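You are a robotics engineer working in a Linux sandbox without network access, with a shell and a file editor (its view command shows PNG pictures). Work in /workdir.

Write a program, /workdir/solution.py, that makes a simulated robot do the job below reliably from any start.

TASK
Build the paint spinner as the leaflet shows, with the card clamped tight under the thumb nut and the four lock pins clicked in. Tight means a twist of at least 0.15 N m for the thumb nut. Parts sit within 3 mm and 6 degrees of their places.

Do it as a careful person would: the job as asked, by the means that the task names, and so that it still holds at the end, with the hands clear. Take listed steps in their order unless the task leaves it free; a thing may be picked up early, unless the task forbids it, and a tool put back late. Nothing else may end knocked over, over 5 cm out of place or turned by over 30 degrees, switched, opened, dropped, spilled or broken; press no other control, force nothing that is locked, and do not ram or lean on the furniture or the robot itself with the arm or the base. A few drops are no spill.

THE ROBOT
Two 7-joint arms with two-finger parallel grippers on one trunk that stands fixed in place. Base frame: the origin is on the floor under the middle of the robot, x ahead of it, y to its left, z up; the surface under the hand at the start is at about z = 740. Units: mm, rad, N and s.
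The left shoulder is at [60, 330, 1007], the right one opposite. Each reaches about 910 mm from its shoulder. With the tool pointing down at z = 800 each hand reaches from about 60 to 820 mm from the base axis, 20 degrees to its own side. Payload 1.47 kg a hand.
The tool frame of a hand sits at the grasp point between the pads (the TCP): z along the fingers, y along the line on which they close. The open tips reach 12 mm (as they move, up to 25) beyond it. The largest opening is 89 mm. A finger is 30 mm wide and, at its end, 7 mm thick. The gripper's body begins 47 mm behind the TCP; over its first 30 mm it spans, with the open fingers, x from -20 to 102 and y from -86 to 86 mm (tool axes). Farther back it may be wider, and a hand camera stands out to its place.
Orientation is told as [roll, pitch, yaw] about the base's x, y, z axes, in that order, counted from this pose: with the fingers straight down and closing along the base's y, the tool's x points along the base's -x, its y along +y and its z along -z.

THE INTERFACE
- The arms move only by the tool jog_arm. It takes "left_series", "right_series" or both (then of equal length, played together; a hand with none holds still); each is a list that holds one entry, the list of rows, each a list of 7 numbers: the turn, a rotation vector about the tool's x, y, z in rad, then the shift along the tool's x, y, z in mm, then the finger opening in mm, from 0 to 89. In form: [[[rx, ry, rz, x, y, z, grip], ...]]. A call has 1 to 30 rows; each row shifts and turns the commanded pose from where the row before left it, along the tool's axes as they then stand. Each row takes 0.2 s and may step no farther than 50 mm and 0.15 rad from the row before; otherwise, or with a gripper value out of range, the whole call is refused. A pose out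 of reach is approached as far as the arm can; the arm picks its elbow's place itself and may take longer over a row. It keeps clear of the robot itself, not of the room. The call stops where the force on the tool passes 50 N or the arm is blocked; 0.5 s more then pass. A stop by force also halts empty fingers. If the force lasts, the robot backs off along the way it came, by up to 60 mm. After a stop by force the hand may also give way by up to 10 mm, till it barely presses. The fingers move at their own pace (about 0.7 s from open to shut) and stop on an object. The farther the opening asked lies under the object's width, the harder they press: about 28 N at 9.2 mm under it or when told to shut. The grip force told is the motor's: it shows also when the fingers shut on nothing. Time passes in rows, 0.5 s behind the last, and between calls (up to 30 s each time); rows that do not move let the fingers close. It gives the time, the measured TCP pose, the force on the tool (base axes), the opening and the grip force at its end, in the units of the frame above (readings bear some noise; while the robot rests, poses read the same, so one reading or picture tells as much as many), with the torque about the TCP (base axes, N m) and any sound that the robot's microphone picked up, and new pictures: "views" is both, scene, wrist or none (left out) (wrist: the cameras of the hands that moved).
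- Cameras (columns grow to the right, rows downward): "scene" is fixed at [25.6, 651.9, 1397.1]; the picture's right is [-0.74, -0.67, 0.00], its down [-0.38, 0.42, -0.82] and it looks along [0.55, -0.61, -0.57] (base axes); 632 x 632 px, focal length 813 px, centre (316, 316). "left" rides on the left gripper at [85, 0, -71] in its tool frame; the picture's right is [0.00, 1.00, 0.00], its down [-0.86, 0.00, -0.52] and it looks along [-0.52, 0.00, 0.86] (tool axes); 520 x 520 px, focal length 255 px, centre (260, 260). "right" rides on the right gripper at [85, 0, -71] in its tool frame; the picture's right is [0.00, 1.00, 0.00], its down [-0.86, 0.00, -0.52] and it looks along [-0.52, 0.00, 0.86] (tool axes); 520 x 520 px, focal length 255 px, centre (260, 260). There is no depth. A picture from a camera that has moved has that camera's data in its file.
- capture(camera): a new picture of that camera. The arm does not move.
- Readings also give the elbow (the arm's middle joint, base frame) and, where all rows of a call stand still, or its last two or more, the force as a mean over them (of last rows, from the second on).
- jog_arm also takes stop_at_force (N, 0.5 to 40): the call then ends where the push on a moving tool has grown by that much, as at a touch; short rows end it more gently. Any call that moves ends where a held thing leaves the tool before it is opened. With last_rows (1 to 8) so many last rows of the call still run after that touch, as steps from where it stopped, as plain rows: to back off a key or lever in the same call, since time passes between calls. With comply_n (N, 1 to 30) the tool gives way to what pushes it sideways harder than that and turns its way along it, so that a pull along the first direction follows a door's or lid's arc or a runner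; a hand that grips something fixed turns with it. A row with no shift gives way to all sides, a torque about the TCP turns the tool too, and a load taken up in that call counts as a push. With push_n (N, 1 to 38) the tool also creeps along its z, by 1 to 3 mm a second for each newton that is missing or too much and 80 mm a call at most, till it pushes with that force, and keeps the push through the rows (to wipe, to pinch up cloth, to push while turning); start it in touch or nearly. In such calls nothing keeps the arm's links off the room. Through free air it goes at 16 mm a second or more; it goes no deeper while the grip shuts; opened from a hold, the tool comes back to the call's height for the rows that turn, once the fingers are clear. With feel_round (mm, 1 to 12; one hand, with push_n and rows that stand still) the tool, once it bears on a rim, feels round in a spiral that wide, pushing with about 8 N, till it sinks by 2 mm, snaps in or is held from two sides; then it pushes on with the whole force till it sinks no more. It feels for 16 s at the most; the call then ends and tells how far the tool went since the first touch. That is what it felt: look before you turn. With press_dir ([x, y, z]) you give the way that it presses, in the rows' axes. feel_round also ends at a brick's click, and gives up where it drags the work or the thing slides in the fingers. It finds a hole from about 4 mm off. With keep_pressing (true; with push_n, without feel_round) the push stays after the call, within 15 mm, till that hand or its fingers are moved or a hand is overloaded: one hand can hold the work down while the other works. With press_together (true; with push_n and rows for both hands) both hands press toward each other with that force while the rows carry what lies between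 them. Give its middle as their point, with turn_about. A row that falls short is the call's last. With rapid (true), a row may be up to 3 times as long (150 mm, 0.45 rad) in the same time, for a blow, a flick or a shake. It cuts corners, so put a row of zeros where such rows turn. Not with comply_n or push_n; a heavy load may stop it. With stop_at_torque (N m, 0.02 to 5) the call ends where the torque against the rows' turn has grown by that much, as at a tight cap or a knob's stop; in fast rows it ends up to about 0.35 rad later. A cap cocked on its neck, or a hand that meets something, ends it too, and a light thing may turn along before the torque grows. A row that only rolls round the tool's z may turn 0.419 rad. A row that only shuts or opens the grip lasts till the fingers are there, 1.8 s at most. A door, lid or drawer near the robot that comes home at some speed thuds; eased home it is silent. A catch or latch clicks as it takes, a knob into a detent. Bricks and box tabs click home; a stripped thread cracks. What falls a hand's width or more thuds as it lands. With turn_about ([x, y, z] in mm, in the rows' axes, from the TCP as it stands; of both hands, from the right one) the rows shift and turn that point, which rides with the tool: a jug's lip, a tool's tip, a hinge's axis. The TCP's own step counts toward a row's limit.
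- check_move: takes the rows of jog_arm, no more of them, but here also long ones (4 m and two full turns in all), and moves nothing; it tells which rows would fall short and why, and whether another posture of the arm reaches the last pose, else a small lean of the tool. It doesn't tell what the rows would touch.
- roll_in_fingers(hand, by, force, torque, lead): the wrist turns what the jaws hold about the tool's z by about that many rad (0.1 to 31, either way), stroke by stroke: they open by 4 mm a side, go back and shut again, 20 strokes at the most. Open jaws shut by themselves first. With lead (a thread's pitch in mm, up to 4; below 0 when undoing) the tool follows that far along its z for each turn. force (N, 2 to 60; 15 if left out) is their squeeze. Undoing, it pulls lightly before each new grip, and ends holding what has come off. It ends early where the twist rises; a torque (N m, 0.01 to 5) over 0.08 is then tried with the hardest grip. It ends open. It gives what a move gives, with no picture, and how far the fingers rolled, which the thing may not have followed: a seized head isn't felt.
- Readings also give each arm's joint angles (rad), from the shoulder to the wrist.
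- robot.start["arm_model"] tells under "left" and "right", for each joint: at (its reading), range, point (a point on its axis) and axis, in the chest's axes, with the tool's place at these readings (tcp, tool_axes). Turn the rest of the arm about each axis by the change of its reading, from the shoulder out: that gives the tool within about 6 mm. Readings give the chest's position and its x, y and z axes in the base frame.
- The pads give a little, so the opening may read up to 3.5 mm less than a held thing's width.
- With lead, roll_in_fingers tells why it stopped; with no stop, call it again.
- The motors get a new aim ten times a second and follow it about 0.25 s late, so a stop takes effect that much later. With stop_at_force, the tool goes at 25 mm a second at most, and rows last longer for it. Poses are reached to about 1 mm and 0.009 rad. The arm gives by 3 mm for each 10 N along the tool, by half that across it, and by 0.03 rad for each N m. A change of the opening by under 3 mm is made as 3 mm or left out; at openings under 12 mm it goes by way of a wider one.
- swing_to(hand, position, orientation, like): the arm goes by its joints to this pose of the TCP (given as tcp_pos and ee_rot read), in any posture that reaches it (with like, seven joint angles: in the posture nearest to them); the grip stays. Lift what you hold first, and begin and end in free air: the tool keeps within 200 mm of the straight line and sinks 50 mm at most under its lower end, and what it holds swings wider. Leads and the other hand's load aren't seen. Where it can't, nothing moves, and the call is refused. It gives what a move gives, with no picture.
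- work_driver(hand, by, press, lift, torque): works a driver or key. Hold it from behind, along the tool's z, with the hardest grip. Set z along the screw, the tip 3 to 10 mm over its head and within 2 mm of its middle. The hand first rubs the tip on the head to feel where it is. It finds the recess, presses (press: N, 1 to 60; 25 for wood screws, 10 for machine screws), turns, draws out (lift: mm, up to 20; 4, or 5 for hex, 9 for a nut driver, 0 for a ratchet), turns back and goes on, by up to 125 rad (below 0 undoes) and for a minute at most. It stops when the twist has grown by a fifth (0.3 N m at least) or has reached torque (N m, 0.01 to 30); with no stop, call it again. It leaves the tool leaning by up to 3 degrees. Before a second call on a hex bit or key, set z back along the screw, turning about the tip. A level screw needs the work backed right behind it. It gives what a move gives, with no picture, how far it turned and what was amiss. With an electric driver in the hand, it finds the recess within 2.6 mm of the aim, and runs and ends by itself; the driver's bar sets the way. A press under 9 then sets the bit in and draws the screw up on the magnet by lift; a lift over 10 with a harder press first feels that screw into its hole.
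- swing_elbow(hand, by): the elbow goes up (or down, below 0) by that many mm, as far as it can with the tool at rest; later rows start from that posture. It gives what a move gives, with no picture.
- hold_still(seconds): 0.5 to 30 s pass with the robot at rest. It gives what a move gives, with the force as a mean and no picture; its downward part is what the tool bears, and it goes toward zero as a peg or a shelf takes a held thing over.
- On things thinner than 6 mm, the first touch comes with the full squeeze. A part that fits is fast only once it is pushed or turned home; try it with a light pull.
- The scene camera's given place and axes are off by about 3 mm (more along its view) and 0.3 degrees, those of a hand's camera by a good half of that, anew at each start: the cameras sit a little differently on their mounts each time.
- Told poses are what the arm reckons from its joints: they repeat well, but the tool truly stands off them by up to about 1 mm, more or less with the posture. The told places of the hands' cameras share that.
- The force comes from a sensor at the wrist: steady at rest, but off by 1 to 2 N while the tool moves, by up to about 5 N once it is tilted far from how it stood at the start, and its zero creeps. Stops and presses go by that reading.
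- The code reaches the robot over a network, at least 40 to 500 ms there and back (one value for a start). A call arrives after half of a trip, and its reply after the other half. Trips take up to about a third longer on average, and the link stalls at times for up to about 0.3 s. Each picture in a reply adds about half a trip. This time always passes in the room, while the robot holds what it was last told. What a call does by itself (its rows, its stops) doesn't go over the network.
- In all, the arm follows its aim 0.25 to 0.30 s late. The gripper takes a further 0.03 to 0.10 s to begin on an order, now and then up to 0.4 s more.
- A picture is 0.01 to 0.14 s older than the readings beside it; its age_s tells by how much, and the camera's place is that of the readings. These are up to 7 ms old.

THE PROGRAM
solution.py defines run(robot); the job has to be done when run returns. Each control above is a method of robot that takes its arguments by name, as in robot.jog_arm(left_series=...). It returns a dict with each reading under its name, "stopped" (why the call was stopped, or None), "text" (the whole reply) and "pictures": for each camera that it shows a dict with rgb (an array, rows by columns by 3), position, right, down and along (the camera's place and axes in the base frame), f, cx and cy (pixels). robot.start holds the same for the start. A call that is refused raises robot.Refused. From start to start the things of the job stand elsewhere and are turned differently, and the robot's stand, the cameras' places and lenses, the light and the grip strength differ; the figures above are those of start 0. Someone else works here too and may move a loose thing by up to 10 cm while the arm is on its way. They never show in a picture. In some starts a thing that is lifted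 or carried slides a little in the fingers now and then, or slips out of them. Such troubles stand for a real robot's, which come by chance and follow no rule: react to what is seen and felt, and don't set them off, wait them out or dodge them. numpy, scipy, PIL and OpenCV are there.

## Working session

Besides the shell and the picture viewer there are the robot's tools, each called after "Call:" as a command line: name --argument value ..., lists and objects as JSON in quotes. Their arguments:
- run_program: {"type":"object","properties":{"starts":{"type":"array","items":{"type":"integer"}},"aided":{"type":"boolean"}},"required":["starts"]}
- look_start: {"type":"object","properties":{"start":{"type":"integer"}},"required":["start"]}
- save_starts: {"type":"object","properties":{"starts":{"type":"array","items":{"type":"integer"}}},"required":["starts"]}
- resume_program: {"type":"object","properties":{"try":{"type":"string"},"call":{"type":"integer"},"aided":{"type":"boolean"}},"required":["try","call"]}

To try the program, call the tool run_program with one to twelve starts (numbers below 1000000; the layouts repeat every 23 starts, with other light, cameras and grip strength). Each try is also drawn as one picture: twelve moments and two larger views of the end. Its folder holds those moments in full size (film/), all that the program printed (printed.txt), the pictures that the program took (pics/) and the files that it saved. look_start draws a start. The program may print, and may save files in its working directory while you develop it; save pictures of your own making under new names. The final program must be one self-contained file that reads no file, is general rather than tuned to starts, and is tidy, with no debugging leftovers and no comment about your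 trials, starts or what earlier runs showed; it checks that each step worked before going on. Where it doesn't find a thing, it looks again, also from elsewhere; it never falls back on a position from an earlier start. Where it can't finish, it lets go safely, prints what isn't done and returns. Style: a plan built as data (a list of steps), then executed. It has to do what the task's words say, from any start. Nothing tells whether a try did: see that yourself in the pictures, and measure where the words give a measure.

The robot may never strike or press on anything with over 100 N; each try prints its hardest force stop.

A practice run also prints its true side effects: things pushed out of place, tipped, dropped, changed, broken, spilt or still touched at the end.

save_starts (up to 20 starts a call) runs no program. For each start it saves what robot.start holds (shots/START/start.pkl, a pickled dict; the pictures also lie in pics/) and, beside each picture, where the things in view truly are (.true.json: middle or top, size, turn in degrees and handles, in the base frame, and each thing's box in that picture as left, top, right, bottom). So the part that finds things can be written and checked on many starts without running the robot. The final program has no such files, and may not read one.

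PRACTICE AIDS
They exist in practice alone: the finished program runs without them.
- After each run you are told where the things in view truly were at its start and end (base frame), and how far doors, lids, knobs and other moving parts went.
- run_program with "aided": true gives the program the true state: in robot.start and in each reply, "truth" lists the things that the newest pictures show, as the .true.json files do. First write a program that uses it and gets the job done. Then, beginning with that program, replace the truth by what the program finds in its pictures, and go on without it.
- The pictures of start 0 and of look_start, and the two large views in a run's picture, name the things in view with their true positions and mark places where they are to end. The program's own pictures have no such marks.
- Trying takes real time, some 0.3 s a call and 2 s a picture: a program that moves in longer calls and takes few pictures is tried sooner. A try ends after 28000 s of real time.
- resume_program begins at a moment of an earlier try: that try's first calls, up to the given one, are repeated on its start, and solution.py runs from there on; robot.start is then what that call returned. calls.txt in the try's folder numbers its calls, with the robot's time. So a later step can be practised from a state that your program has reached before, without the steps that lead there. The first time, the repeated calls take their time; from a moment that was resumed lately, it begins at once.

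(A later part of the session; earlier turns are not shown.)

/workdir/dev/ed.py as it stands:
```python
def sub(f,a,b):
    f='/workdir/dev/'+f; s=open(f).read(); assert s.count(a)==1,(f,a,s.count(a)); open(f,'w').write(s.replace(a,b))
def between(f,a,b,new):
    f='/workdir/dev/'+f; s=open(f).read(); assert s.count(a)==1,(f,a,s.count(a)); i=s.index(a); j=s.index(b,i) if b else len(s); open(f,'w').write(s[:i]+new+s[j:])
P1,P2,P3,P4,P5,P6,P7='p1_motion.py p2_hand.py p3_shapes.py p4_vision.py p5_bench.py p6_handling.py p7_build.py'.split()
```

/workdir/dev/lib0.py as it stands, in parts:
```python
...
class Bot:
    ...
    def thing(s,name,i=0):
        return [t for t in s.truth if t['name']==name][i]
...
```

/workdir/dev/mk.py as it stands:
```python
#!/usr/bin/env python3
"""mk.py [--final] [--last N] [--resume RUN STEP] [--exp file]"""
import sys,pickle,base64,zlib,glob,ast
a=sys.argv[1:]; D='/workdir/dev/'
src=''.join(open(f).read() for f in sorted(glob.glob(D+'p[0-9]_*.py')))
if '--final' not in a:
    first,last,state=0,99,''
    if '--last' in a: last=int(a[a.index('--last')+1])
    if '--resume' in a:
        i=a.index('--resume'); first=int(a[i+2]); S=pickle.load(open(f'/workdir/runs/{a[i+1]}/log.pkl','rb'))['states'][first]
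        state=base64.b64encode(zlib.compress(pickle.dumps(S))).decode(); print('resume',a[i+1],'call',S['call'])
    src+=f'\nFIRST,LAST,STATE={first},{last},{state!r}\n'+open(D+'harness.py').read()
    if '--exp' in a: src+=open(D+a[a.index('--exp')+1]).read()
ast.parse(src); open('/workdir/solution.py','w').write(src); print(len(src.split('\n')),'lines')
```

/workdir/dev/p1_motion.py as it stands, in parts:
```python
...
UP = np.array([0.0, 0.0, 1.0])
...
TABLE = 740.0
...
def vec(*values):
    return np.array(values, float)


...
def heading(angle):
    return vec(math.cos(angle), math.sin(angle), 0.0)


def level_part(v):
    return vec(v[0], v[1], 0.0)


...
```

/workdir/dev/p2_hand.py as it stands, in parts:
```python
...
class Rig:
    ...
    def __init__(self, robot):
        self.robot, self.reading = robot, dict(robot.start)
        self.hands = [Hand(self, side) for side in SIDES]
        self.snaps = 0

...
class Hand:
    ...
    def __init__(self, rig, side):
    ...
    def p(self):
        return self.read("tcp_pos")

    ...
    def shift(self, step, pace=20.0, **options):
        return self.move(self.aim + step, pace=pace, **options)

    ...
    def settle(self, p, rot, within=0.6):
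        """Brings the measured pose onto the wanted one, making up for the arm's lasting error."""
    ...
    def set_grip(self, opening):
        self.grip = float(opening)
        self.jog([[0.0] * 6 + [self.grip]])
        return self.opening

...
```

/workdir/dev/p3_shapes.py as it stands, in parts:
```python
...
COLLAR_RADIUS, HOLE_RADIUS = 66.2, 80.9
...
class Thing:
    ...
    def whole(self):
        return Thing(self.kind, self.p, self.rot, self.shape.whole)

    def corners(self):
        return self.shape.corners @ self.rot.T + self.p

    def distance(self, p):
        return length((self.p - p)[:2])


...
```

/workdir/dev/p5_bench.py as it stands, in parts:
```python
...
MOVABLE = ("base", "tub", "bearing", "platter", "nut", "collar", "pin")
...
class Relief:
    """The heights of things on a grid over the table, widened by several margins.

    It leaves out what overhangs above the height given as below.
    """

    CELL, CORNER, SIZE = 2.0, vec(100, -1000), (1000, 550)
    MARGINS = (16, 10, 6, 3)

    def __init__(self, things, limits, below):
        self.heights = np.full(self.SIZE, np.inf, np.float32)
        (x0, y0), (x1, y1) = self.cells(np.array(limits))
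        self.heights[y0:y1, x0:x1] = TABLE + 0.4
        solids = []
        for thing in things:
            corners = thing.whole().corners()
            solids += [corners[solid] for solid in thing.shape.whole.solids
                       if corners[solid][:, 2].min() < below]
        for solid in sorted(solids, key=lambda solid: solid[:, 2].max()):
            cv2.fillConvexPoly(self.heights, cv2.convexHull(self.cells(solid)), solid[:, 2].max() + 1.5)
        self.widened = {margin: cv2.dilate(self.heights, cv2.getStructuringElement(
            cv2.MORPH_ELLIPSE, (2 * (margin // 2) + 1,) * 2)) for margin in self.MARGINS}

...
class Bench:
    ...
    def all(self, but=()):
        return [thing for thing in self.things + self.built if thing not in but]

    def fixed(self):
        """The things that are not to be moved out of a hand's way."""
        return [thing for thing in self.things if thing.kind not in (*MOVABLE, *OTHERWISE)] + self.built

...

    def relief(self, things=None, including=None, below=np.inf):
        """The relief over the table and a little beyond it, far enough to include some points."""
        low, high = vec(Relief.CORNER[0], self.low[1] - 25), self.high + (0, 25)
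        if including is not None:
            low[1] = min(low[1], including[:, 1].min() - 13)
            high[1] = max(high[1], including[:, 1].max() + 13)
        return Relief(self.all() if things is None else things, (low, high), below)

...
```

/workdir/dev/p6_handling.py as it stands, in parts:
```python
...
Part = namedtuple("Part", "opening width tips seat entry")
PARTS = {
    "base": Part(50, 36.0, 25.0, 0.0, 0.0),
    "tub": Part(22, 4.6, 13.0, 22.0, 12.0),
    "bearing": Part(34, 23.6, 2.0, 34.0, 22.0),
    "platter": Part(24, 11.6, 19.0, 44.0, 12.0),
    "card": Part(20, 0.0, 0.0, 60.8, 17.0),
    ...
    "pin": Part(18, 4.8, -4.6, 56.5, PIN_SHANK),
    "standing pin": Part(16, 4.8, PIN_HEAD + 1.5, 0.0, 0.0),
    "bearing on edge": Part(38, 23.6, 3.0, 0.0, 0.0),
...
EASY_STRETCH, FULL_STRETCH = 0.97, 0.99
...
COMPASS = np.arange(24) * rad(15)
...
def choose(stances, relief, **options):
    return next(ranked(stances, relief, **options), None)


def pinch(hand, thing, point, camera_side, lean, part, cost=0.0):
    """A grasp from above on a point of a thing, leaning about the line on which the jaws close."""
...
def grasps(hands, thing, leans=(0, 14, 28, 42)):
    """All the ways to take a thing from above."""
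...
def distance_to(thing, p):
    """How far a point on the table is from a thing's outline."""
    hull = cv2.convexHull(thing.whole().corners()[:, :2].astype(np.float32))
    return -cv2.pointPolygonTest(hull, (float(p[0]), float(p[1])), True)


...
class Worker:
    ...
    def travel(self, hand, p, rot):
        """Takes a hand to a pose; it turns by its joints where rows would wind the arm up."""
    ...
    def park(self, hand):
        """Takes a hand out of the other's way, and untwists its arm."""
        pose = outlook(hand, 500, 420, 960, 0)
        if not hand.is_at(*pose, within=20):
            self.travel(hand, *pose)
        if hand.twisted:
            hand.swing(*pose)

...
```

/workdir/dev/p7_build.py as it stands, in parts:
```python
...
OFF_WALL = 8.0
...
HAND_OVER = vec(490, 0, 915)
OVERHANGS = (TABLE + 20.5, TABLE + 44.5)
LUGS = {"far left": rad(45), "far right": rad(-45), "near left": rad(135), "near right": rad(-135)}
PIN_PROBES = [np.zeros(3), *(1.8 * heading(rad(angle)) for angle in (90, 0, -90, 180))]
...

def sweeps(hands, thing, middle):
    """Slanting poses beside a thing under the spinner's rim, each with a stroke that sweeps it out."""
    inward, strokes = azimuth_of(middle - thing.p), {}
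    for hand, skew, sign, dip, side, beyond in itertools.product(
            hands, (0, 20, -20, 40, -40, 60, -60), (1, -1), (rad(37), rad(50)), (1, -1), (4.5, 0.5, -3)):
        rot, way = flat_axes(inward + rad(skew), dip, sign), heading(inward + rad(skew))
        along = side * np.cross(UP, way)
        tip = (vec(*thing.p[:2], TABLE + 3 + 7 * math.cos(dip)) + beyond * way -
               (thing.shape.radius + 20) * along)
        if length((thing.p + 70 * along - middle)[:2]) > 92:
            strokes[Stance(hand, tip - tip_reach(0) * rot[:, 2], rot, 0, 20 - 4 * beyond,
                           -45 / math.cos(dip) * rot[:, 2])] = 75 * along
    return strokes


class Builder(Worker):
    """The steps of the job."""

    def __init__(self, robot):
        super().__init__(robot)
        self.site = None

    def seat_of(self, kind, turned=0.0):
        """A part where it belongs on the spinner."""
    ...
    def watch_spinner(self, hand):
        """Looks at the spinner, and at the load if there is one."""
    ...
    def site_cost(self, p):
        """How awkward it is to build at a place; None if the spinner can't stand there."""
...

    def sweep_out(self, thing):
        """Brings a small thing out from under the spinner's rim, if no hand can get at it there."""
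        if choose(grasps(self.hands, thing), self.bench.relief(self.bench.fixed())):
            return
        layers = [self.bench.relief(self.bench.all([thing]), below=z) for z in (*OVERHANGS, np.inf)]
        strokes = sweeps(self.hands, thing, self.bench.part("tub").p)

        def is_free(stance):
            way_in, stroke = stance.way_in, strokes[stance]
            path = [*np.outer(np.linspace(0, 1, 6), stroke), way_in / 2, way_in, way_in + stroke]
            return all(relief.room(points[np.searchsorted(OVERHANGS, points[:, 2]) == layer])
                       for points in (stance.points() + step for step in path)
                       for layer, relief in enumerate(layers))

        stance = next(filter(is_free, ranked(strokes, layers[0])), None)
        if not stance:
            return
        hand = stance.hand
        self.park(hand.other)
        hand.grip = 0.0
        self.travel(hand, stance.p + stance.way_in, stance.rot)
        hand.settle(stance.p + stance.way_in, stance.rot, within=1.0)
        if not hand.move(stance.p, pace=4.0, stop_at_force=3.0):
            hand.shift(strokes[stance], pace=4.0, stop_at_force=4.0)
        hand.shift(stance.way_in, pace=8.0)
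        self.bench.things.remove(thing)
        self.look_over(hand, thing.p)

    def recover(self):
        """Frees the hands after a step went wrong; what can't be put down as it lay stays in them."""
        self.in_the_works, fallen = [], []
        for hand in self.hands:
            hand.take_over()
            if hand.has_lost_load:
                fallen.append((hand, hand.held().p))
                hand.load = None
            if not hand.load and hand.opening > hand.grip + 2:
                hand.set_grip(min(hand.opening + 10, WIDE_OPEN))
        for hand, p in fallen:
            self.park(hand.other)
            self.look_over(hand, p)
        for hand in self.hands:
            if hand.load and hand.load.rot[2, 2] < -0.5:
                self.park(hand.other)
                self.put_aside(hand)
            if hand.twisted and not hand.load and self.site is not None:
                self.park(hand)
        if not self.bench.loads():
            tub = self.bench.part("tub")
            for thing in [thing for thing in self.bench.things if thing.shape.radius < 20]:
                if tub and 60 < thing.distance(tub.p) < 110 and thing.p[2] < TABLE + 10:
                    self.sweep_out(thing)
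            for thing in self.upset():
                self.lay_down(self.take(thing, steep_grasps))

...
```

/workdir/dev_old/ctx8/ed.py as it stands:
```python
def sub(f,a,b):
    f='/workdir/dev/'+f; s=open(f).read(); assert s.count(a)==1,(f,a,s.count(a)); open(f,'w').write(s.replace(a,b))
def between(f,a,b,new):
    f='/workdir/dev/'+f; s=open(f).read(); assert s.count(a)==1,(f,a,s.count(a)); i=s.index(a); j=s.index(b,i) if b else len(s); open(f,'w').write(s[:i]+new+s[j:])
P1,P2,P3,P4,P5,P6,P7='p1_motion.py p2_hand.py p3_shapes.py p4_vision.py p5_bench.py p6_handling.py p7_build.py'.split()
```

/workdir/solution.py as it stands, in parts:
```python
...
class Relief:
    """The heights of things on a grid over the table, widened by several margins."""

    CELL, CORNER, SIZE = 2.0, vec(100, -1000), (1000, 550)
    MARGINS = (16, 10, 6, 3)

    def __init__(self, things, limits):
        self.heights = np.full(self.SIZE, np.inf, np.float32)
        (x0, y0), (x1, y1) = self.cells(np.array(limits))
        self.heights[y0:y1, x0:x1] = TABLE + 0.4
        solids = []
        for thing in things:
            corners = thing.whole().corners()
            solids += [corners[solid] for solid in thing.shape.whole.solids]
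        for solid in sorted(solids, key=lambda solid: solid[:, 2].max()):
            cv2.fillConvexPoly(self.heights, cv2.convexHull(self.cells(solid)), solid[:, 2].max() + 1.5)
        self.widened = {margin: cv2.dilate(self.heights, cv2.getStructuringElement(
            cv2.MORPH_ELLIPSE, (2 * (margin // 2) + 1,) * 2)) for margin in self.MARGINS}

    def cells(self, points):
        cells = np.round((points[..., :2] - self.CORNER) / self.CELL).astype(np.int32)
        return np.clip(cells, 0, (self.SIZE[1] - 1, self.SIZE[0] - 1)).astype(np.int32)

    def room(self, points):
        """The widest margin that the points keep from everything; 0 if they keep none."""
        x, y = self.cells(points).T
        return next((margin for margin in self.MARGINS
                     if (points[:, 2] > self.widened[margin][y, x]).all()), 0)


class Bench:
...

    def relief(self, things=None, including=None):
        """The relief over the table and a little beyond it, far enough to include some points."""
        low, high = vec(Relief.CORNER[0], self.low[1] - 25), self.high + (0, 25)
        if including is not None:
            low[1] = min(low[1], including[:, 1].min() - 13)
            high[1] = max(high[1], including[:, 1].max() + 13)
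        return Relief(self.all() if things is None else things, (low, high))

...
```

```bash
cd /workdir/dev; cat > _e.py <<'EOF'
from ed import *
between(P7,'def sweeps(hands, thing, middle):','class Builder(Worker):','''def lug_grasps(hands, tub):
    """The grasps on the two sides of a lug."""
    return [pinch(hand, tub, (HOLE_RADIUS + OFF_WALL) * heading(azimuth), azimuth, 0.0, PARTS["lug"])
            for hand in hands for azimuth in LUGS.values()]


''')
sub(P7,'OVERHANGS = (TABLE + 20.5, TABLE + 44.5)\n','')
between(P7,'    def sweep_out(self, thing):','    def recover(self):','''    def uncover(self, thing):
        """Drags the spinner by a lug away from a small thing that no hand can get at beside it."""
        if choose(grasps(self.hands, thing), self.bench.relief(self.bench.fixed())):
            return
        tub = self.bench.part("tub")
        middle = vec(*tub.p[:2], TABLE)
        gaps = {other: min(95.0, distance_to(other, middle))
                for other in self.bench.things if other.kind in MOVABLE}
        sites = [(cost + far, p) for far in (25, 35, 45, 60) for way in COMPASS
                 if thing.distance(p := middle + far * heading(way)) > 102
                 and all(distance_to(other, p) > gap for other, gap in gaps.items())
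                 and (cost := self.site_cost(p)) is not None]
        stance = choose(lug_grasps(self.hands, tub), self.bench.relief(), stretch=EASY_STRETCH)
        if not sites or not stance:
            return
        hand, drag = stance.hand, min(sites, key=lambda site: site[0])[1] - middle
        self.park(hand.other)
        hand.grip = stance.opening
        self.travel(hand, stance.p + 45 * UP, stance.rot)
        known = tub.p
        self.watch_spinner(hand)
        hand.settle(stance.p + tub.p - known + 25 * UP, stance.rot, within=1.0)
        if not hand.shift(-25 * UP, pace=4.0, stop_at_force=3.0):
            hand.set_grip(stance.width - 4)
            start = hand.p
            hand.shift(drag, pace=3.0, stop_at_force=12.0)
            for part in (*self.bench.built, *self.keep_free):
                part.p = part.p + level_part(hand.p - start)
            hand.set_grip(stance.opening)
        hand.shift(45 * UP, pace=8.0)
        self.watch_spinner(hand)

''')
sub(P7,'self.sweep_out(thing)','self.uncover(thing)')
sub(P6,'''    "standing pin": Part(16,''','''    "lug": Part(36, 22.0, 23.0, 0.0, 0.0),
    "standing pin": Part(16,''')
sub(P5,'''    """The heights of things on a grid over the table, widened by several margins.

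    It leaves out what overhangs above the height given as below.
    """
''','''    """The heights of things on a grid over the table, widened by several margins."""
''')
sub(P5,'def __init__(self, things, limits, below):','def __init__(self, things, limits):')
sub(P5,'''            solids += [corners[solid] for solid in thing.shape.whole.solids
                       if corners[solid][:, 2].min() < below]
''','''            solids += [corners[solid] for solid in thing.shape.whole.solids]
''')
sub(P5,'def relief(self, things=None, including=None, below=np.inf):','def relief(self, things=None, including=None):')
sub(P5,'(low, high), below)','(low, high))')
EOF
python3 _e.py && cd .. && cat dev/p2_hand.py && python3 dev/mk.py --resume 053_start94 13
```

```text
# ---------------------------------------------------------------- the robot

WRIST_BEND = 0.4


class Rig:
    """The robot with its newest readings."""

    def __init__(self, robot):
        self.robot, self.reading = robot, dict(robot.start)
        self.hands = [Hand(self, side) for side in SIDES]
        self.snaps = 0

    def call(self, name, **arguments):
        try:
            reply = getattr(self.robot, name)(**arguments)
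        except self.robot.Refused as refusal:
            raise Refusal(f"{name} was refused: {refusal}") from refusal
        self.reading.update(reply)
        self.snaps += "snap" in reply["text"]
        if reply.get("stopped"):
            for hand in self.hands:
                hand.take_over()
        return reply

    def move_together(self, stops):
        """Takes both hands a short way to their stops at once; gives the reply."""
        series = {}
        for hand, (p, rot) in stops.items():
            poses = [(hand.aim + (p - hand.aim) * share, rot) for share in (0.25, 0.5, 0.75, 1, 1, 1)]
            series[hand.side + "_series"] = [hand.rows_for(poses)]
        for hand, stop in stops.items():
            hand.aim, hand.aim_rot = stop
        return self.call("jog_arm", **series)


class Hand:
    """One arm with its gripper and camera; load is what it holds, in the tool frame."""

    def __init__(self, rig, side):
        self.rig, self.side = rig, side
        self.outward = 1.0 if side == "left" else -1.0
        start = rig.reading
        self.chain = Chain(start["arm_model"][side], np.array(start["chest position"]),
                           start["chest axes"])
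        self.mount = (np.array(start["pictures"][side]["position"]) - self.p) @ self.rot
        self.grip, self.load, self.load_width = WIDE_OPEN, None, 0.0
        self.take_over()

    def read(self, name):
        return np.array(self.rig.reading[f"{self.side}_{name}"], float)

    @property
    def other(self):
        return self.rig.hands[1 - SIDES.index(self.side)]

    @property
    def p(self):
        return self.read("tcp_pos")

    @property
    def rot(self):
        return Rotation.from_euler("xyz", self.read("ee_rot")).as_matrix() @ FINGERS_DOWN

    @property
    def joints(self):
        return self.read("joint angles")

    @property
    def opening(self):
        return float(self.read("grip_width"))

    @property
    def twisted(self):
        """Whether the arm has drifted far from its elbow-up posture."""
        return abs(self.joints[2]) > 1.1 or abs(self.joints[4]) > 1.5

    @property
    def has_lost_load(self):
        return self.load is not None and self.opening < self.load_width - 3.0

    def is_at(self, p, rot, within=4.0):
        return length(self.p - p) < within and angle_between(self.rot, rot) < within / 100

    def take_over(self):
        """Goes on from the measured pose instead of the commanded one."""
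        self.aim, self.aim_rot = self.p, self.rot

    def hold(self, thing):
        self.load = thing.at((thing.p - self.p) @ self.rot, self.rot.T @ thing.rot)

    def held(self):
        return self.load.at(self.p + self.rot @ self.load.p, self.rot @ self.load.rot)

    def pose_for(self, goal):
        """The pose that puts the load where the goal is."""
        rot = goal.rot @ self.load.rot.T
        return goal.p - rot @ self.load.p, rot

    def route(self, stops, pace=35.0):
        """Poses for rows through the stops, rolling the way round that the last joint allows."""
        poses, start, q = [], (self.aim, self.aim_rot), self.joints
        for stop in stops:
            best = None
            for long_way in (False, True):
                leg = poses_between(start, stop, pace, long_way)
                end, over = q, 0.0
                for pose in leg[::-3][::-1]:
                    end = self.chain.solve(end, *pose, rounds=5)[0]
                    over = max(over, abs(end[6]) - self.chain.high[6])
                if best is None or over < best[0]:
                    best = over, leg, end
                if over < 0.02 or angle_between(start[1], stop[1]) < 0.2:
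                    break
            poses += best[1]
            start, q = stop, best[2]
        return poses

    def strays(self, q):
        """Whether the arm hangs low or sticks out to the side at these joint angles."""
        elbow, wrist = self.chain.forward(q)[2][3:5]
        return (self.outward * elbow[1] > max(430, self.outward * wrist[1] - 20)
                or elbow[2] < TABLE + 340 or wrist[2] < TABLE + 110)

    def easy_rows(self, poses):
        """How many of the poses the arm will run through with its elbow up and its wrist bent."""
        q = self.joints
        for count, pose in enumerate(poses):
            q = self.chain.solve(q, *pose, rounds=5)[0]
            if self.strays(q) or abs(q[5]) < WRIST_BEND:
                return count
        return len(poses)

    def follow(self, poses):
        """Runs through poses in free air, raising the elbow wherever it strays."""
        while poses:
            count = max(2, self.easy_rows(poses))
            stopped = self.play(poses[:count])
            if stopped:
                raise Trouble(f"the {self.side} hand was stopped: {stopped}")
            poses = poses[count:]
            if self.strays(self.joints):
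                self.rig.call("swing_elbow", hand=self.side, by=300)

    def rows_for(self, poses):
        rows, p0, rot0 = [], self.aim, self.aim_rot
        for p1, rot1 in poses:
            rows.append([float(v) for v in (*rotvec_of(rot0.T @ rot1), *((p1 - p0) @ rot0), self.grip)])
            p0, rot0 = p1, rot1
        return rows

    def jog(self, rows, **options):
        return self.rig.call("jog_arm", **{self.side + "_series": [rows]}, **options)

    def play(self, poses, **options):
        """Runs through the poses; tells why it stopped, if it did."""
        while poses:
            poses = poses_between((self.aim, self.aim_rot), poses[0], 45.0) + poses[1:]
            part, poses = poses[:30], poses[30:]
            stopped = self.jog(self.rows_for(part), **options)["stopped"]
            if stopped:
                return stopped
            self.aim, self.aim_rot = part[-1]
            if not self.is_at(*part[-1], within=9) or {"push_n", "comply_n"} & {*options}:
                self.take_over()
        return None

    def move(self, p, rot=None, pace=35.0, **options):
        stop = (np.array(p, float), self.aim_rot if rot is None else rot)
        return self.play(self.route([stop], pace), **options)

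    def shift(self, step, pace=20.0, **options):
        return self.move(self.aim + step, pace=pace, **options)

    def roll(self, angle, sink=0.0, **options):
        """Turns about the tool's axis and moves along it."""
        count = max(1, math.ceil(abs(angle) / 0.3))
        return self.play([(self.aim + self.aim_rot[:, 2] * sink * t, self.aim_rot @ spin(angle * t))
                          for t in np.arange(1, count + 1) / count], **options)

    def settle(self, p, rot, within=0.6):
        """Brings the measured pose onto the wanted one, making up for the arm's lasting error."""
        for _ in range(4):
            miss, twist = p - self.p, rotvec_of(rot @ self.rot.T)
            if length(miss[:2]) < within and abs(miss[2]) < 2 * within and length(twist) < 0.007:
                return
            share = 1.0 if length(miss) > 2 else 0.6
            if self.move(self.aim + share * miss, turn(twist) @ self.aim_rot, pace=12.0):
                break
        if not self.is_at(p, rot):
            raise Trouble(f"the {self.side} hand can't reach its pose")

    def press(self, force):
        """Pushes straight down and keeps pushing."""
        self.play([(self.aim, self.aim_rot)] * 10, push_n=force, keep_pressing=True,
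                  press_dir=(-UP @ self.aim_rot).tolist())

    def swing(self, p, rot):
        """Goes to a pose by the joints, into the elbow-up posture."""
        angles = Rotation.from_matrix(rot @ FINGERS_DOWN).as_euler("xyz")
        self.rig.call("swing_to", hand=self.side, position=p.tolist(), orientation=angles.tolist(),
                      like=self.chain.posture(p, rot)[0].tolist())
        self.take_over()

        self.grip = float(opening)
        self.jog([[0.0] * 6 + [self.grip]])
        return self.opening

    def rest(self, seconds=0.5):
        """Waits; gives the mean force on the tool."""
        self.rig.call("hold_still", seconds=seconds)
        return self.read("force")

    def picture(self):
        self.rest()
        picture = self.rig.call("capture", camera=self.side)["pictures"][self.side]
        return picture, np.array([picture[name] for name in ("right", "down", "along")], float)

    def look(self):
        picture, axes = self.picture()
        view = View(picture, self.p + self.rot @ self.mount, axes)
        view.hidden[435:] = True
        return view.behind([gripper_at(self.p, self.rot, self.opening, own=True)], grow=3)

    def align_camera(self, poses):
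        """Finds where the camera truly sits from where it sees the open fingertips."""
        views = []
        for pose in poses:
            self.move(*pose)
            picture, axes = self.picture()
            views.append(View(picture, self.mount, axes @ self.rot))
            views[-1].hidden[372:] = True
        tips = Thing("fingertips", np.zeros(3), shape=Shape("dark", fingertips(self.opening)))
        tips = fit(views, tips, (2, 2, 2, 0, 0, 0), (12, 6, 3, 2))
        if tips.quality < 0.3:
            raise Trouble(f"the {self.side} camera doesn't show its fingertips")
        self.mount = self.mount - tips.p


class Push:
    """A hand that is to bear straight down on the spot right under it.

    Under load the arm gives way upward and away from its shoulder; the aims make up for both.
    """

    def __init__(self, hand):
        self.hand, self.zero = hand, hand.rest()
        self.spot, self.rot = hand.p, hand.rot

    @property
    def force(self):
        return self.hand.read("force") - self.zero

    def slide_to(self, spot):
        """Goes over to another spot, barely touching, as far as that is easy."""
        self.spot = spot
        for _ in range(4):
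            if length((self.hand.p - spot)[:2]) < 0.6 or length(self.force[:2]) > 5:
                return
            self.hand.shift(level_part(spot - self.hand.p) + 0.4 * max(0.0, self.force[2] - 1.5) * UP)

    def aim_for(self, wanted):
        """The next aim on the way to a push of that many newtons."""
        hand, force = self.hand, self.force
        more = np.clip(wanted - force[2], -8, 4)
        drift = level_part(hand.p - self.spot - 0.3 * force)
        give = 0.55 * UP + 0.2 * unit(level_part(hand.p - hand.chain.shoulder)) * (force[2] > 1.5)
        righting = turn(0.7 * rotvec_of(self.rot @ hand.rot.T))
        return hand.aim - 0.7 * drift - more * give, righting @ hand.aim_rot
resume 053_start94 call 891
2448 lines
```

Call:
resume_program --try "053_start94" --call 891 --aided true

```text
start 94: the program ran to its end; ended at 2037 s after 271 calls; force stops 1, the hardest at 65 N; side effects: none; picture: runs/056_start94/film.png
truly, at the start (base frame, mm): spinner base middle [683.0, -37.0, 768.0], turned 179.0 degrees; drip tub middle [650.0, 194.0, 755.0], turned 92.0 degrees; thrust bearing middle [451.0, -145.0, 745.0], turned 70.0 degrees; spinner platter middle [457.0, 126.0, 758.0], turned -112.0 degrees; spin card middle [494.0, -241.0, 759.0], turned -87.0 degrees; splash collar middle [576.0, -412.0, 759.0], turned -48.0 degrees; thumb nut middle [664.0, -144.0, 747.0], turned 18.0 degrees; lock pin middle [457.0, 295.0, 747.0], turned 97.0 degrees; lock pin middle [591.0, -152.0, 747.0], turned -16.0 degrees; lock pin middle [419.0, -99.0, 747.0], turned 8.0 degrees; lock pin middle [615.0, -213.0, 747.0], turned 2.0 degrees; card rest middle [494.0, -241.0, 749.0], turned -87.0 degrees; pin holder middle [505.0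, -50.0, 748.0], turned -90.0 degrees; platter rest middle [505.0, 125.0, 749.0], turned -90.0 degrees
truly, at the end (base frame, mm): spinner base middle [574.0, 8.0, 768.0], turned -178.0 degrees; drip tub middle [574.0, 8.0, 777.0], turned 91.0 degrees; spinner platter middle [574.0, 8.0, 801.0], turned 173.0 degrees; spin card middle [575.0, 8.0, 802.0], turned -129.0 degrees; splash collar middle [574.0, 8.0, 806.0], turned 0.0 degrees; thumb nut middle [574.0, 8.0, 810.0], turned -60.0 degrees; lock pin middle [458.0, 273.0, 747.0], turned -170.0 degrees; lock pin middle [631.0, 66.0, 797.0], turned -38.0 degrees; lock pin middle [419.0, -99.0, 747.0], turned 8.0 degrees; lock pin middle [518.0, -50.0, 797.0], turned -131.0 degrees; platter rest middle [505.0, 125.0, 749.0], turned -90.0 degrees; card rest middle [494.0, -241.0, 749.0], turned -88.0 degrees; pin holder middle [499.0, -52.0, 748.0], turned -85.0 degrees
[914] near right lug: the pin is not where it was
[921] near right lug: the pin is not where it was
[1030] near right lug: the pin does not go in
[1105] near right lug: the pin does not go in
[1162] The paint spinner is built.
calls 1162 time 2036.5
```

```bash
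cd /workdir; cat runs/053_start94/printed.txt | head -30; grep -n "STEP\|end \|Trouble\|: the" runs/053_start94/trace.txt | head -60; echo; cat runs/056_start94/printed.txt; grep -n "STEP\|^end\|stopped\|force" runs/056_start94/trace.txt | head -40
```

```text
[458] far left lug: the pin does not go in
[540] far left lug: the pin does not go in
[625] far left lug: the pin does not go in
[715] far right lug: the right hand was stopped: stopped in row 18 (right hand): the held thing left the t
[810] near left lug: the right hand was stopped: stopped in row 8 (right hand): the held thing left the to
[895] near right lug: no hand can get at a pin
[898] near right lug: no hand can get at a pin
[901] near right lug: no hand can get at a pin
[904] near right lug: no hand can get at a pin
[907] near right lug: no hand can get at a pin
[910] near right lug: no hand can get at a pin
[913] near right lug: no hand can get at a pin
[916] near right lug: no hand can get at a pin
[919] Not done: near right lug; take the hands away
calls 919 time 1589.5
1:== STEP 0 look over the table (call 0)
18:== end 0 ok=True call 26 t=41 real 37
34:== STEP 1 choose a place to build (call 26)
38:== end 1 ok=True call 30 t=51 real 8
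40:== STEP 2 stand the base there (call 30)
69:== end 2 ok=True call 53 t=90 real 35
70:== STEP 3 put the drip tub on the boss (call 53)
119:== end 3 ok=True call 85 t=145 real 68
120:== STEP 4 put the bearing on the spindle (call 85)
158:== end 4 ok=True call 110 t=189 real 43
159:== STEP 5 put the platter on the bearing (call 110)
199:== end 5 ok=True call 137 t=232 real 37
200:== STEP 6 put the card on the stud (call 137)
243:== end 6 ok=True call 176 t=299 real 70
244:== STEP 7 put the thumb nut on the stud (call 176)
280:== end 7 ok=True call 201 t=341 real 43
281:== STEP 8 tighten the thumb nut (call 201)
361:   279 510s l tighten_nut>run_down>roll p[594.6  -0.4 830.1] w32.4 F[-1.2 -0.4  1. ] T[-0.02  0.02 -0.02] q[ 0.6  0.7 -0.   1.5  0.   1.   1.3] stopped in row 8 (left hand): the torque grew by the amount asked; the commanded pose is now the measured one
402:== end 8 ok=True call 317 t=559 real 373
403:== STEP 9 put the splash collar on the tub (call 317)
445:== end 9 ok=True call 346 t=609 real 45
446:== STEP 10 click a pin into the far left lug (call 346)
616:!! click a pin into the far left lug: the pin does not go in
753:!! click a pin into the far left lug: the pin does not go in
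897:!! click a pin into the far left lug: the pin does not go in
992:== end 10 ok=True call 681 t=1181 real 3592
993:== STEP 11 click a pin into the far right lug (call 681)
1032:   715 1242s r stand_pin>travel>follow p[658.6 -61.9 880.9] w0.0 F[0.6 0.9 0.4] T[-0.13  0.08  0.03] q[ 0.3  0.7  0.2  1.2 -0.1  1.2  1.3] heard: thud | stopped in row 18 (right hand): the held thing left the tool; the commanded pose is now the measured one
1033:!! click a pin into the far right lug: the right hand was stopped: stopped in row 18 (right hand): the held thing left the tool; the commanded pose is now the measured one
1146:== end 11 ok=True call 799 t=1381 real 533
1147:== STEP 12 click a pin into the near left lug (call 799)
1160:   810 1401s r pass_pin>travel>follow p[ 625.2 -222.2  822.1] w0.0 F[ 0.4  0.7 -0.2] T[-0.1   0.06  0.02] q[0.1 0.5 0.  1.8 0.3 0.8 0.4] stopped in row 8 (right hand): the held thing left the tool; the commanded pose is now the measured one
1161:!! click a pin into the near left lug: the right hand was stopped: stopped in row 8 (right hand): the held thing left the tool; the commanded pose is now the measured one
1276:== end 12 ok=True call 891 t=1539 real 313
1277:== STEP 13 click a pin into the near right lug (call 891)
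1327:== end 13 ok=False call 916 t=1578 real 28

[914] near right lug: the pin is not where it was
[921] near right lug: the pin is not where it was
[1030] near right lug: the pin does not go in
[1105] near right lug: the pin does not go in
[1162] The paint spinner is built.
calls 1162 time 2036.5
1:== STEP 13 click a pin into the near right lug (call 891)
87:   968 1698s l stand_pin>touch_lug>shift p[655.7 104.5 832.1] w0.0 F[-0.5  0.1  1. ] T[ 0.01 -0.08 -0.02] q[-0.   0.8  0.6  1.4 -0.5  1.1  1.5] stops so far: 1, the hardest at 65 N | stopped in row 9 (left hand): F; 
216:   1043 1826s l stand_pin>touch_lug>shift p[645.4  89.9 832.1] w0.0 F[ 0.  -0.6  0.6] T[ 0.12 -0.02 -0.01] q[-0.   0.8  0.6  1.4 -0.4  1.1  1.5] stops so far: 1, the hardest at 65 N | stopped in row 9 (left hand): F; 
345:   1119 1956s l stand_pin>touch_lug>shift p[638.   71.4 832.1] w0.0 F[-0.2  0.1  1.1] T[ 0.04 -0.03 -0.01] q[ 0.   0.8  0.6  1.4 -0.4  1.1  1.5] stops so far: 1, the hardest at 65 N | stopped in row 10 (left hand): F; 
389:   1147 2000s r lock>touch_lug>shift p[513.8 -56.7 837.1] w0.0 F[0.  1.3 0.2] T[-0.18 -0.03  0.03] q[ 0.7  0.4 -0.2  2.   0.1  0.8  2.5] stops so far: 1, the hardest at 65 N | stopped in row 7 (right hand): F; 
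411:== STEP 14 take the hands away (call 1158)
```

View /workdir/runs/056_start94/film.png

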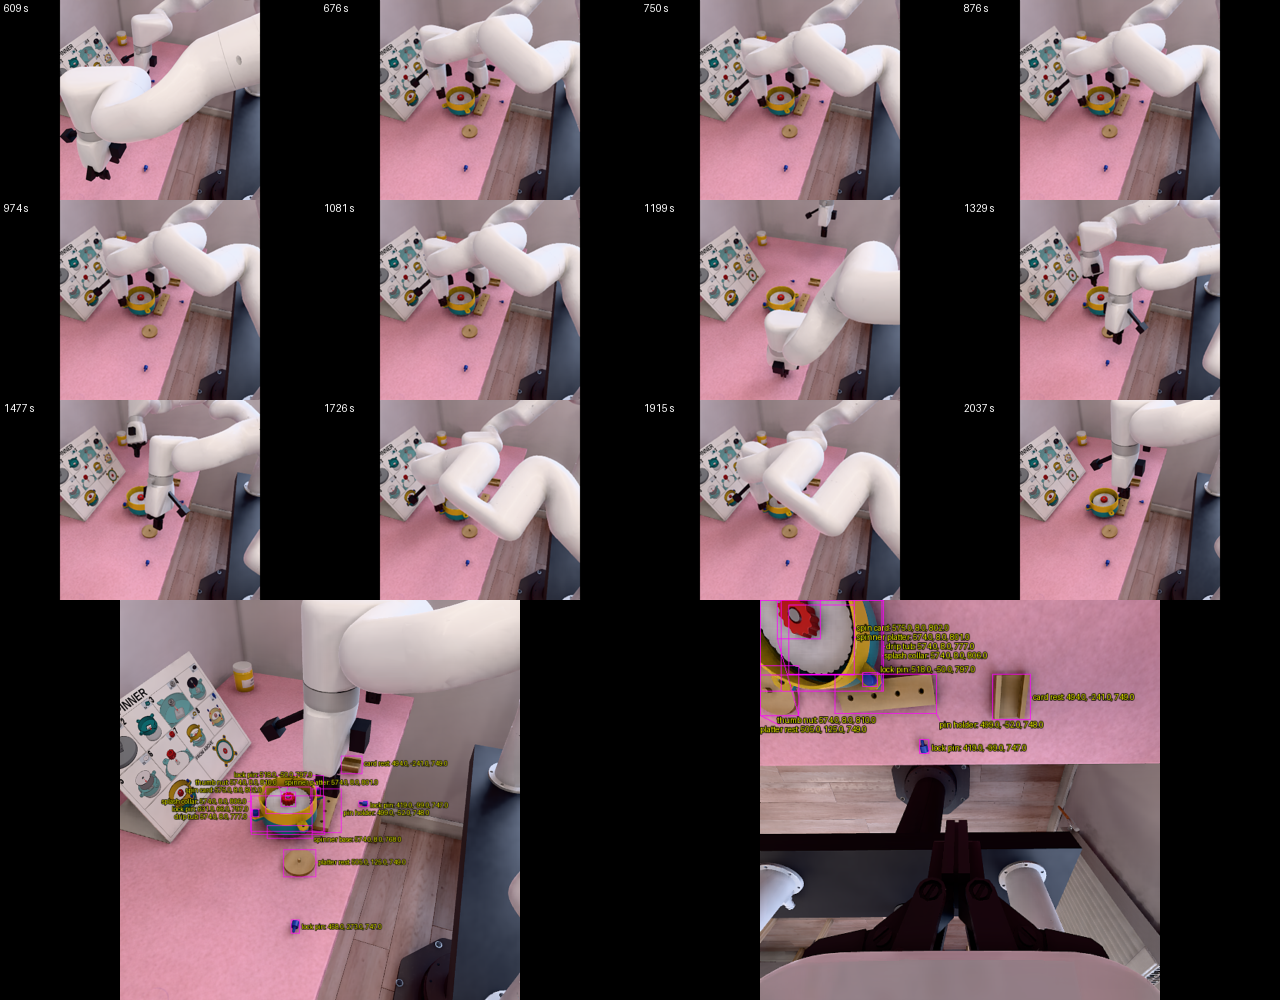

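```bash
cd /workdir; sed -n 1,60p runs/056_start94/trace.txt | cut -c1-230; grep -n "65 N\|F;" runs/056_start94/calls.txt | head -5; sed -n 1,5p runs/056_start94/calls.txt | cut -c1-200
```

```text
== STEP 13 click a pin into the near right lug (call 891)
   892 1551s l park>travel>follow p[499.7 419.5 960. ] w0.0 F[-0.7 -0.2  0.2] T[ 0.06 -0.11 -0.01] q[-0.9 -0.1  0.7  2.1  0.   1.1 -0.2] stops so far: 1, the hardest at 65 N
   893 1553s r park>travel>follow p[ 709.5 -248.2  935.4] w0.0 F[ 0.7  0.8 -0.3] T[-0.06  0.1   0.1 ] q[-0.2  1.2  0.3  0.4  0.4  1.8  1.7] stops so far: 1, the hardest at 65 N
   894 1554s r park>travel>follow p[ 709.5 -248.2  935.4] w0.0 F[ 0.6  0.8 -0.3] T[-0.07  0.09  0.08] q[-0.2  1.2  0.3  0.4  0.4  1.8  1.7] right hand out of reach, approached as far as the arm can: row 1 | stops so far: 1, the ha
   895 1556s r park>travel>follow p[ 696.9 -259.9  936.3] w0.0 F[ 0.6  0.6 -0.1] T[-0.06  0.08  0.09] q[-0.2  1.   0.2  0.8  0.5  1.7  1.5] stops so far: 1, the hardest at 65 N
   896 1561s r park>travel>follow p[ 502.2 -419.8  961.5] w0.0 F[ 0.4  0.7 -0.2] T[-0.08  0.07  0.02] q[-0.3 -0.   0.1  2.1  0.   1.1 -0.2] stops so far: 1, the hardest at 65 N
   897 1565s l uncover>travel>follow p[657.4  62.8 853.5] w36.1 F[-0.9 -0.3  0.1] T[ 0.07 -0.14 -0.01] q[ 0.   0.9  0.6  1.3 -0.5  1.2  1.5] stops so far: 1, the hardest at 65 N
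  look #0 call 899 left q[ 0.02  0.85  0.63  1.26 -0.49  1.18  1.47]
     fit follow_spinner collar p[596.06   2.39 787.  ] moved [1.68 1.47 0.  ] turned 0.3 tilt 0.0 q0.45 err [3.1 2.4 0.4] tilt0 dyaw 0.4
   900 1568s l recover>uncover>settle p[658.6  64.2 835.1] w36.1 F[-0.8  0.1  0.6] T[ 0.01 -0.12 -0.01] q[ 0.   0.9  0.6  1.3 -0.5  1.1  1.5] stops so far: 1, the hardest at 65 N
   901 1571s l recover>uncover>shift p[658.5  64.4 809.6] w36.1 F[-0.9 -0.2  0.5] T[ 0.06 -0.14 -0.01] q[ 0.   0.9  0.6  1.3 -0.5  1.1  1.5] stops so far: 1, the hardest at 65 N
   902 1572s l recover>uncover>set_grip p[658.6  64.5 809.7] w22.1 F[-0.7 -0.1  0.3] T[ 0.05 -0.12 -0.01] q[ 0.   0.9  0.6  1.3 -0.5  1.1  1.5] stops so far: 1, the hardest at 65 N
   903 1576s l recover>uncover>shift p[657.  106.  810.2] w22.3 F[-1.3 -4.6  0.6] T[-0.03 -0.15  0.19] q[-0.1  0.8  0.6  1.4 -0.5  1.   1.4] stops so far: 1, the hardest at 65 N
   904 1578s l recover>uncover>set_grip p[658.3 109.5 810.2] w36.1 F[-0.7 -0.4  0.4] T[ 0.09 -0.11 -0.01] q[-0.1  0.8  0.6  1.4 -0.5  1.   1.4] stops so far: 1, the hardest at 65 N
   905 1580s l recover>uncover>shift p[657.5 109.1 855.1] w36.1 F[-0.9 -0.5  0.5] T[ 0.1  -0.13 -0.02] q[-0.1  0.8  0.6  1.4 -0.5  1.1  1.4] stops so far: 1, the hardest at 65 N
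  look #1 call 907 left q[-0.09  0.78  0.64  1.39 -0.48  1.13  1.42]
     fit follow_spinner collar p[599.25  38.79 787.  ] moved [ 4.79 -5.1   0.  ] turned 3.9 tilt 0.0 q0.45 err [1.2 3.8 0.4] tilt0 dyaw -0.6
   908 1586s l park>travel>follow p[498.9 419.1 960. ] w36.1 F[-0.5 -0.2  0.2] T[ 0.07 -0.08 -0.01] q[-1.  -0.1  0.7  2.1  0.1  1.1 -0.2] stops so far: 1, the hardest at 65 N
   909 1590s r approach>travel>follow p[667.8 -59.6 797.9] w30.8 F[ 0.2  0.8 -0.6] T[-0.09  0.04  0.02] q[ 0.3  0.9  0.2  1.2 -0.2  1.   1.4] stops so far: 1, the hardest at 65 N
  look #2 call 911 right q[ 0.3   0.88  0.18  1.24 -0.16  1.04  1.36]
     fit measure pin p[658.43 -49.51 746.6 ] moved [0. 0. 0.] turned 0.0 tilt 0.0 q0.00 err [84.9 21.1 -0.4] tilt90 dyaw -117.2
     fit measure pin p[637.95 -45.38 746.6 ] moved [0. 0. 0.] turned 0.0 tilt 0.0 q0.00 err [64.5 25.2 -0.4] tilt90 dyaw -117.2
   912 1595s r look_over>travel>follow p[640.4 -50.  950.6] w30.8 F[ 0.4  0.6 -0.4] T[-0.07  0.03  0.  ] q[ 0.3  0.4  0.3  1.7 -0.4  0.8  0.7] stops so far: 1, the hardest at 65 N
  look #3 call 914 right q[ 0.25  0.41  0.28  1.67 -0.39  0.81  0.73]
!! click a pin into the near right lug: the pin is not where it was
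   915 1601s r park>travel>follow p[ 500.6 -421.   959.7] w30.8 F[ 0.5  0.7 -0.3] T[-0.09  0.08  0.01] q[-0.2 -0.1  0.   2.1  0.   1.1 -0.2] stops so far: 1, the hardest at 65 N
   916 1607s l approach>travel>follow p[564.1 -86.8 798.3] w17.9 F[-0.3  0.   0.4] T[ 0.03 -0.04 -0.01] q[ 0.3  0.9  0.6  1.3 -0.6  1.1  2.2] stops so far: 1, the hardest at 65 N
  look #4 call 918 left q[ 0.27  0.93  0.63  1.31 -0.56  1.09  2.2 ]
     fit measure pin p[573.38 -72.37 746.6 ] moved [ 0.53 -1.52  0.  ] turned 4.0 tilt 0.0 q0.39 err [ 0.6 -0.8 -0.4] tilt90 dyaw 89.0
     fit measure pin p[573.35 -72.37 746.6 ] moved [ 0.18 -0.76  0.  ] turned 3.8 tilt 0.0 q0.39 err [ 0.6 -0.8 -0.4] tilt90 dyaw 89.2
   919 1612s l look_over>travel>follow p[550.4 -70.7 949.8] w17.9 F[-1.2  0.   0.2] T[ 0.04 -0.16 -0.02] q[ 0.   0.6  0.9  1.6 -0.8  1.   1.2] stops so far: 1, the hardest at 65 N
  look #5 call 921 left q[ 0.04  0.56  0.9   1.63 -0.81  1.03  1.2 ]
!! click a pin into the near right lug: the pin is not where it was
   922 1619s l approach>travel>follow p[566.6 -86.4 798.6] w17.9 F[-0.5  0.   0.3] T[ 0.02 -0.08 -0.01] q[ 0.1  1.1  1.   1.3 -0.9  1.3 -0.8] stops so far: 1, the hardest at 65 N
  look #6 call 924 left q[ 0.09  1.12  1.02  1.26 -0.94  1.25 -0.81]
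     fit measure pin p[572.46 -71.26 746.6 ] moved [-0.13 -0.51  0.  ] turned 0.0 tilt 0.0 q1.00 err [-0.3  0.3 -0.4] tilt90 dyaw 91.0
     fit measure pin p[572.46 -71.26 746.6 ] moved [0.14 0.23 0.  ] turned 0.0 tilt 0.0 q1.00 err [-0.3  0.3 -0.4] tilt90 dyaw 91.0
   925 1623s l fetch_pin>take_for>take p[566.1 -87.3 766.5] w17.9 F[-0.9 -0.2  0.8] T[ 0.07 -0.13 -0.02] q[ 0.1  1.2  1.   1.3 -1.   1.2 -0.8] stops so far: 1, the hardest at 65 N
   926 1624s l take_for>take>set_grip p[566.1 -87.4 766.8] w5.5 F[-1.  -0.3  0.8] T[ 0.07 -0.15 -0.02] q[ 0.1  1.2  1.   1.3 -1.   1.2 -0.8] stops so far: 1, the hardest at 65 N
  look #7 call 928 left q[ 0.11  1.16  0.99  1.27 -0.96  1.2  -0.81]
     fit note_load pin p[572.32 -71.21 746.6 ] moved [0. 0. 0.] turned 0.0 tilt 0.0 q0.00 err [-0.5 -0.6 -0.4] tilt90 dyaw 89.0
   929 1628s l take_for>take>shift p[566.6 -87.6 789.3] w5.5 F[-0.6 -0.4  0.4] T[ 0.09 -0.08 -0.02] q[ 0.1  1.1  1.   1.3 -1.   1.2 -0.8] stops so far: 1, the hardest at 65 N
   930 1630s l pass_pin>travel>follow p[ 570.7 -119.3  800.9] w5.5 F[-0.2 -0.3  0.6] T[ 0.07 -0.06 -0.01] q[ 0.2  1.2  1.   1.1 -0.9  1.3 -0.8] stops so far: 1, the hardest at 65 N
   931 1631s l pass_pin>travel>follow p[ 573.2 -178.   810.4] w5.5 F[-0.3  0.2  1.1] T[ 0.   -0.07 -0.02] q[ 0.7  1.4  0.9  0.3 -0.9  1.5 -1. ] left hand out of reach, approached as far as the arm can: row 2 (row 2: the arm is str
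   932 1633s l pass_pin>travel>follow p[ 571.6 -178.5  808.6] w5.5 F[-0.6 -0.4  0.7] T[ 0.09 -0.08 -0.02] q[ 0.6  1.4  1.   0.4 -1.   1.5 -1. ] left hand out of reach, approached as far as the arm can: row 1 | stops so far: 1, the
   933 1634s l pass_pin>travel>follow p[ 571.9 -178.3  808.6] w5.5 F[-0.8  0.1  0.8] T[ 0.01 -0.12 -0.01] q[ 0.7  1.4  1.   0.3 -1.   1.5 -1. ] stops so far: 1, the hardest at 65 N
   934 1636s l pass_pin>travel>follow p[ 571.4 -179.   809. ] w5.5 F[-0.6 -0.4  0.8] T[ 0.09 -0.08 -0.02] q[ 0.6  1.4  1.   0.4 -0.9  1.5 -1. ] left hand out of reach, approached as far as the arm can: row 1 | stops so far: 1, the
   935 1638s l pass_pin>travel>follow p[ 570.1 -176.9  841.8] w5.5 F[-0.6 -0.1  1. ] T[ 0.05 -0.09 -0.01] q[ 0.6  1.3  0.9  0.4 -0.9  1.6 -1. ] left hand out of reach, approached as far as the arm can: row 2 (row 2: the arm is str
   936 1640s l pass_pin>travel>follow p[ 569.4 -176.6  841.1] w5.5 F[-0.8  0.   0.4] T[ 0.03 -0.12 -0.02] q[ 0.6  1.3  0.9  0.4 -0.8  1.5 -1. ] left hand out of reach, approached as far as the arm can: row 1 | stops so far: 1, the
   937 1641s l pass_pin>travel>follow p[ 569.1 -177.1  844.5] w5.5 F[-0.8  0.1  0.5] T[ 0.01 -0.12 -0.02] q[ 0.6  1.3  0.8  0.4 -0.8  1.5 -1. ] left hand out of reach, approached as far as the arm can: row 1 (row 1: the arm is str
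   938 1642s l pass_pin>travel>follow p[ 569.2 -176.8  843.9] w5.5 F[-0.6  0.   1.1] T[ 0.03 -0.09 -0.01] q[ 0.6  1.3  0.8  0.4 -0.8  1.6 -1. ] left hand out of reach, approached as far as the arm can: row 1 | stops so far: 1, the
   939 1644s l pass_pin>travel>follow p[ 569.3 -177.8  852.5] w5.5 F[-1.1 -0.2  0.9] T[ 0.06 -0.16 -0.02] q[ 0.6  1.3  0.8  0.4 -0.7  1.5 -1. ] left hand out of reach, approached as far as the arm can: row 1 (row 1: the arm is str
   940 1645s l pass_pin>travel>follow p[ 569.7 -177.1  851.9] w5.5 F[-0.8  0.1  1. ] T[ 0.02 -0.12 -0.01] q[ 0.6  1.3  0.8  0.4 -0.7  1.5 -1. ] left hand out of reach, approached as far as the arm can: row 1 | stops so far: 1, the
   941 1652s l pass_pin>travel>follow p[ 579.3 -141.2  867.5] w5.5 F[-0.6 -1.   0.3] T[ 0.18 -0.06  0.06] q[0.1 0.8 0.7 1.6 0.4 0.5 1.7] stops so far: 1, the hardest at 65 N
  look #8 call 943 left q[0.05 0.81 0.72 1.63 0.41 0.46 1.73]
     fit check_load pin p[ 579.25 -167.75  865.27] moved [0. 0. 0.] turned 0.0 tilt 45.0 q0.00 err [ 1.3  0.8 -0.3] tilt45 dyaw 94.3
     fit check_load pin p[ 579.24 -167.75  862.27] moved [0. 0. 0.] turned 0.0 tilt 45.0 q0.00 err [ 1.2  0.8 -3.3] tilt45 dyaw 94.3
     fit check_load pin p[ 579.23 -167.75  859.27] moved [0. 0. 0.] turned 0.0 tilt 45.0 q0.00 err [ 1.2  0.8 -6.3] tilt45 dyaw 94.3
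     fit check_load pin p[ 579.21 -167.75  856.27] moved [0. 0. 0.] turned 0.0 tilt 45.0 q0.00 err [ 1.2  0.8 -9.3] tilt45 dyaw 94.3
   944 1657s r pass_pin>travel>follow p[ 517.9 -211.6  909.3] w26.0 F[ 0.6  0.7 -0.4] T[-0.04  0.07  0.07] q[-0.2  0.1  0.1  2.2  0.9  1.1 -0.6] stops so far: 1, the hardest at 65 N
1 5.8 s jog_arm
2 11.6 s jog_arm
3 13.7 s jog_arm
4 14.9 s hold_still
5 15.2 s capture
```

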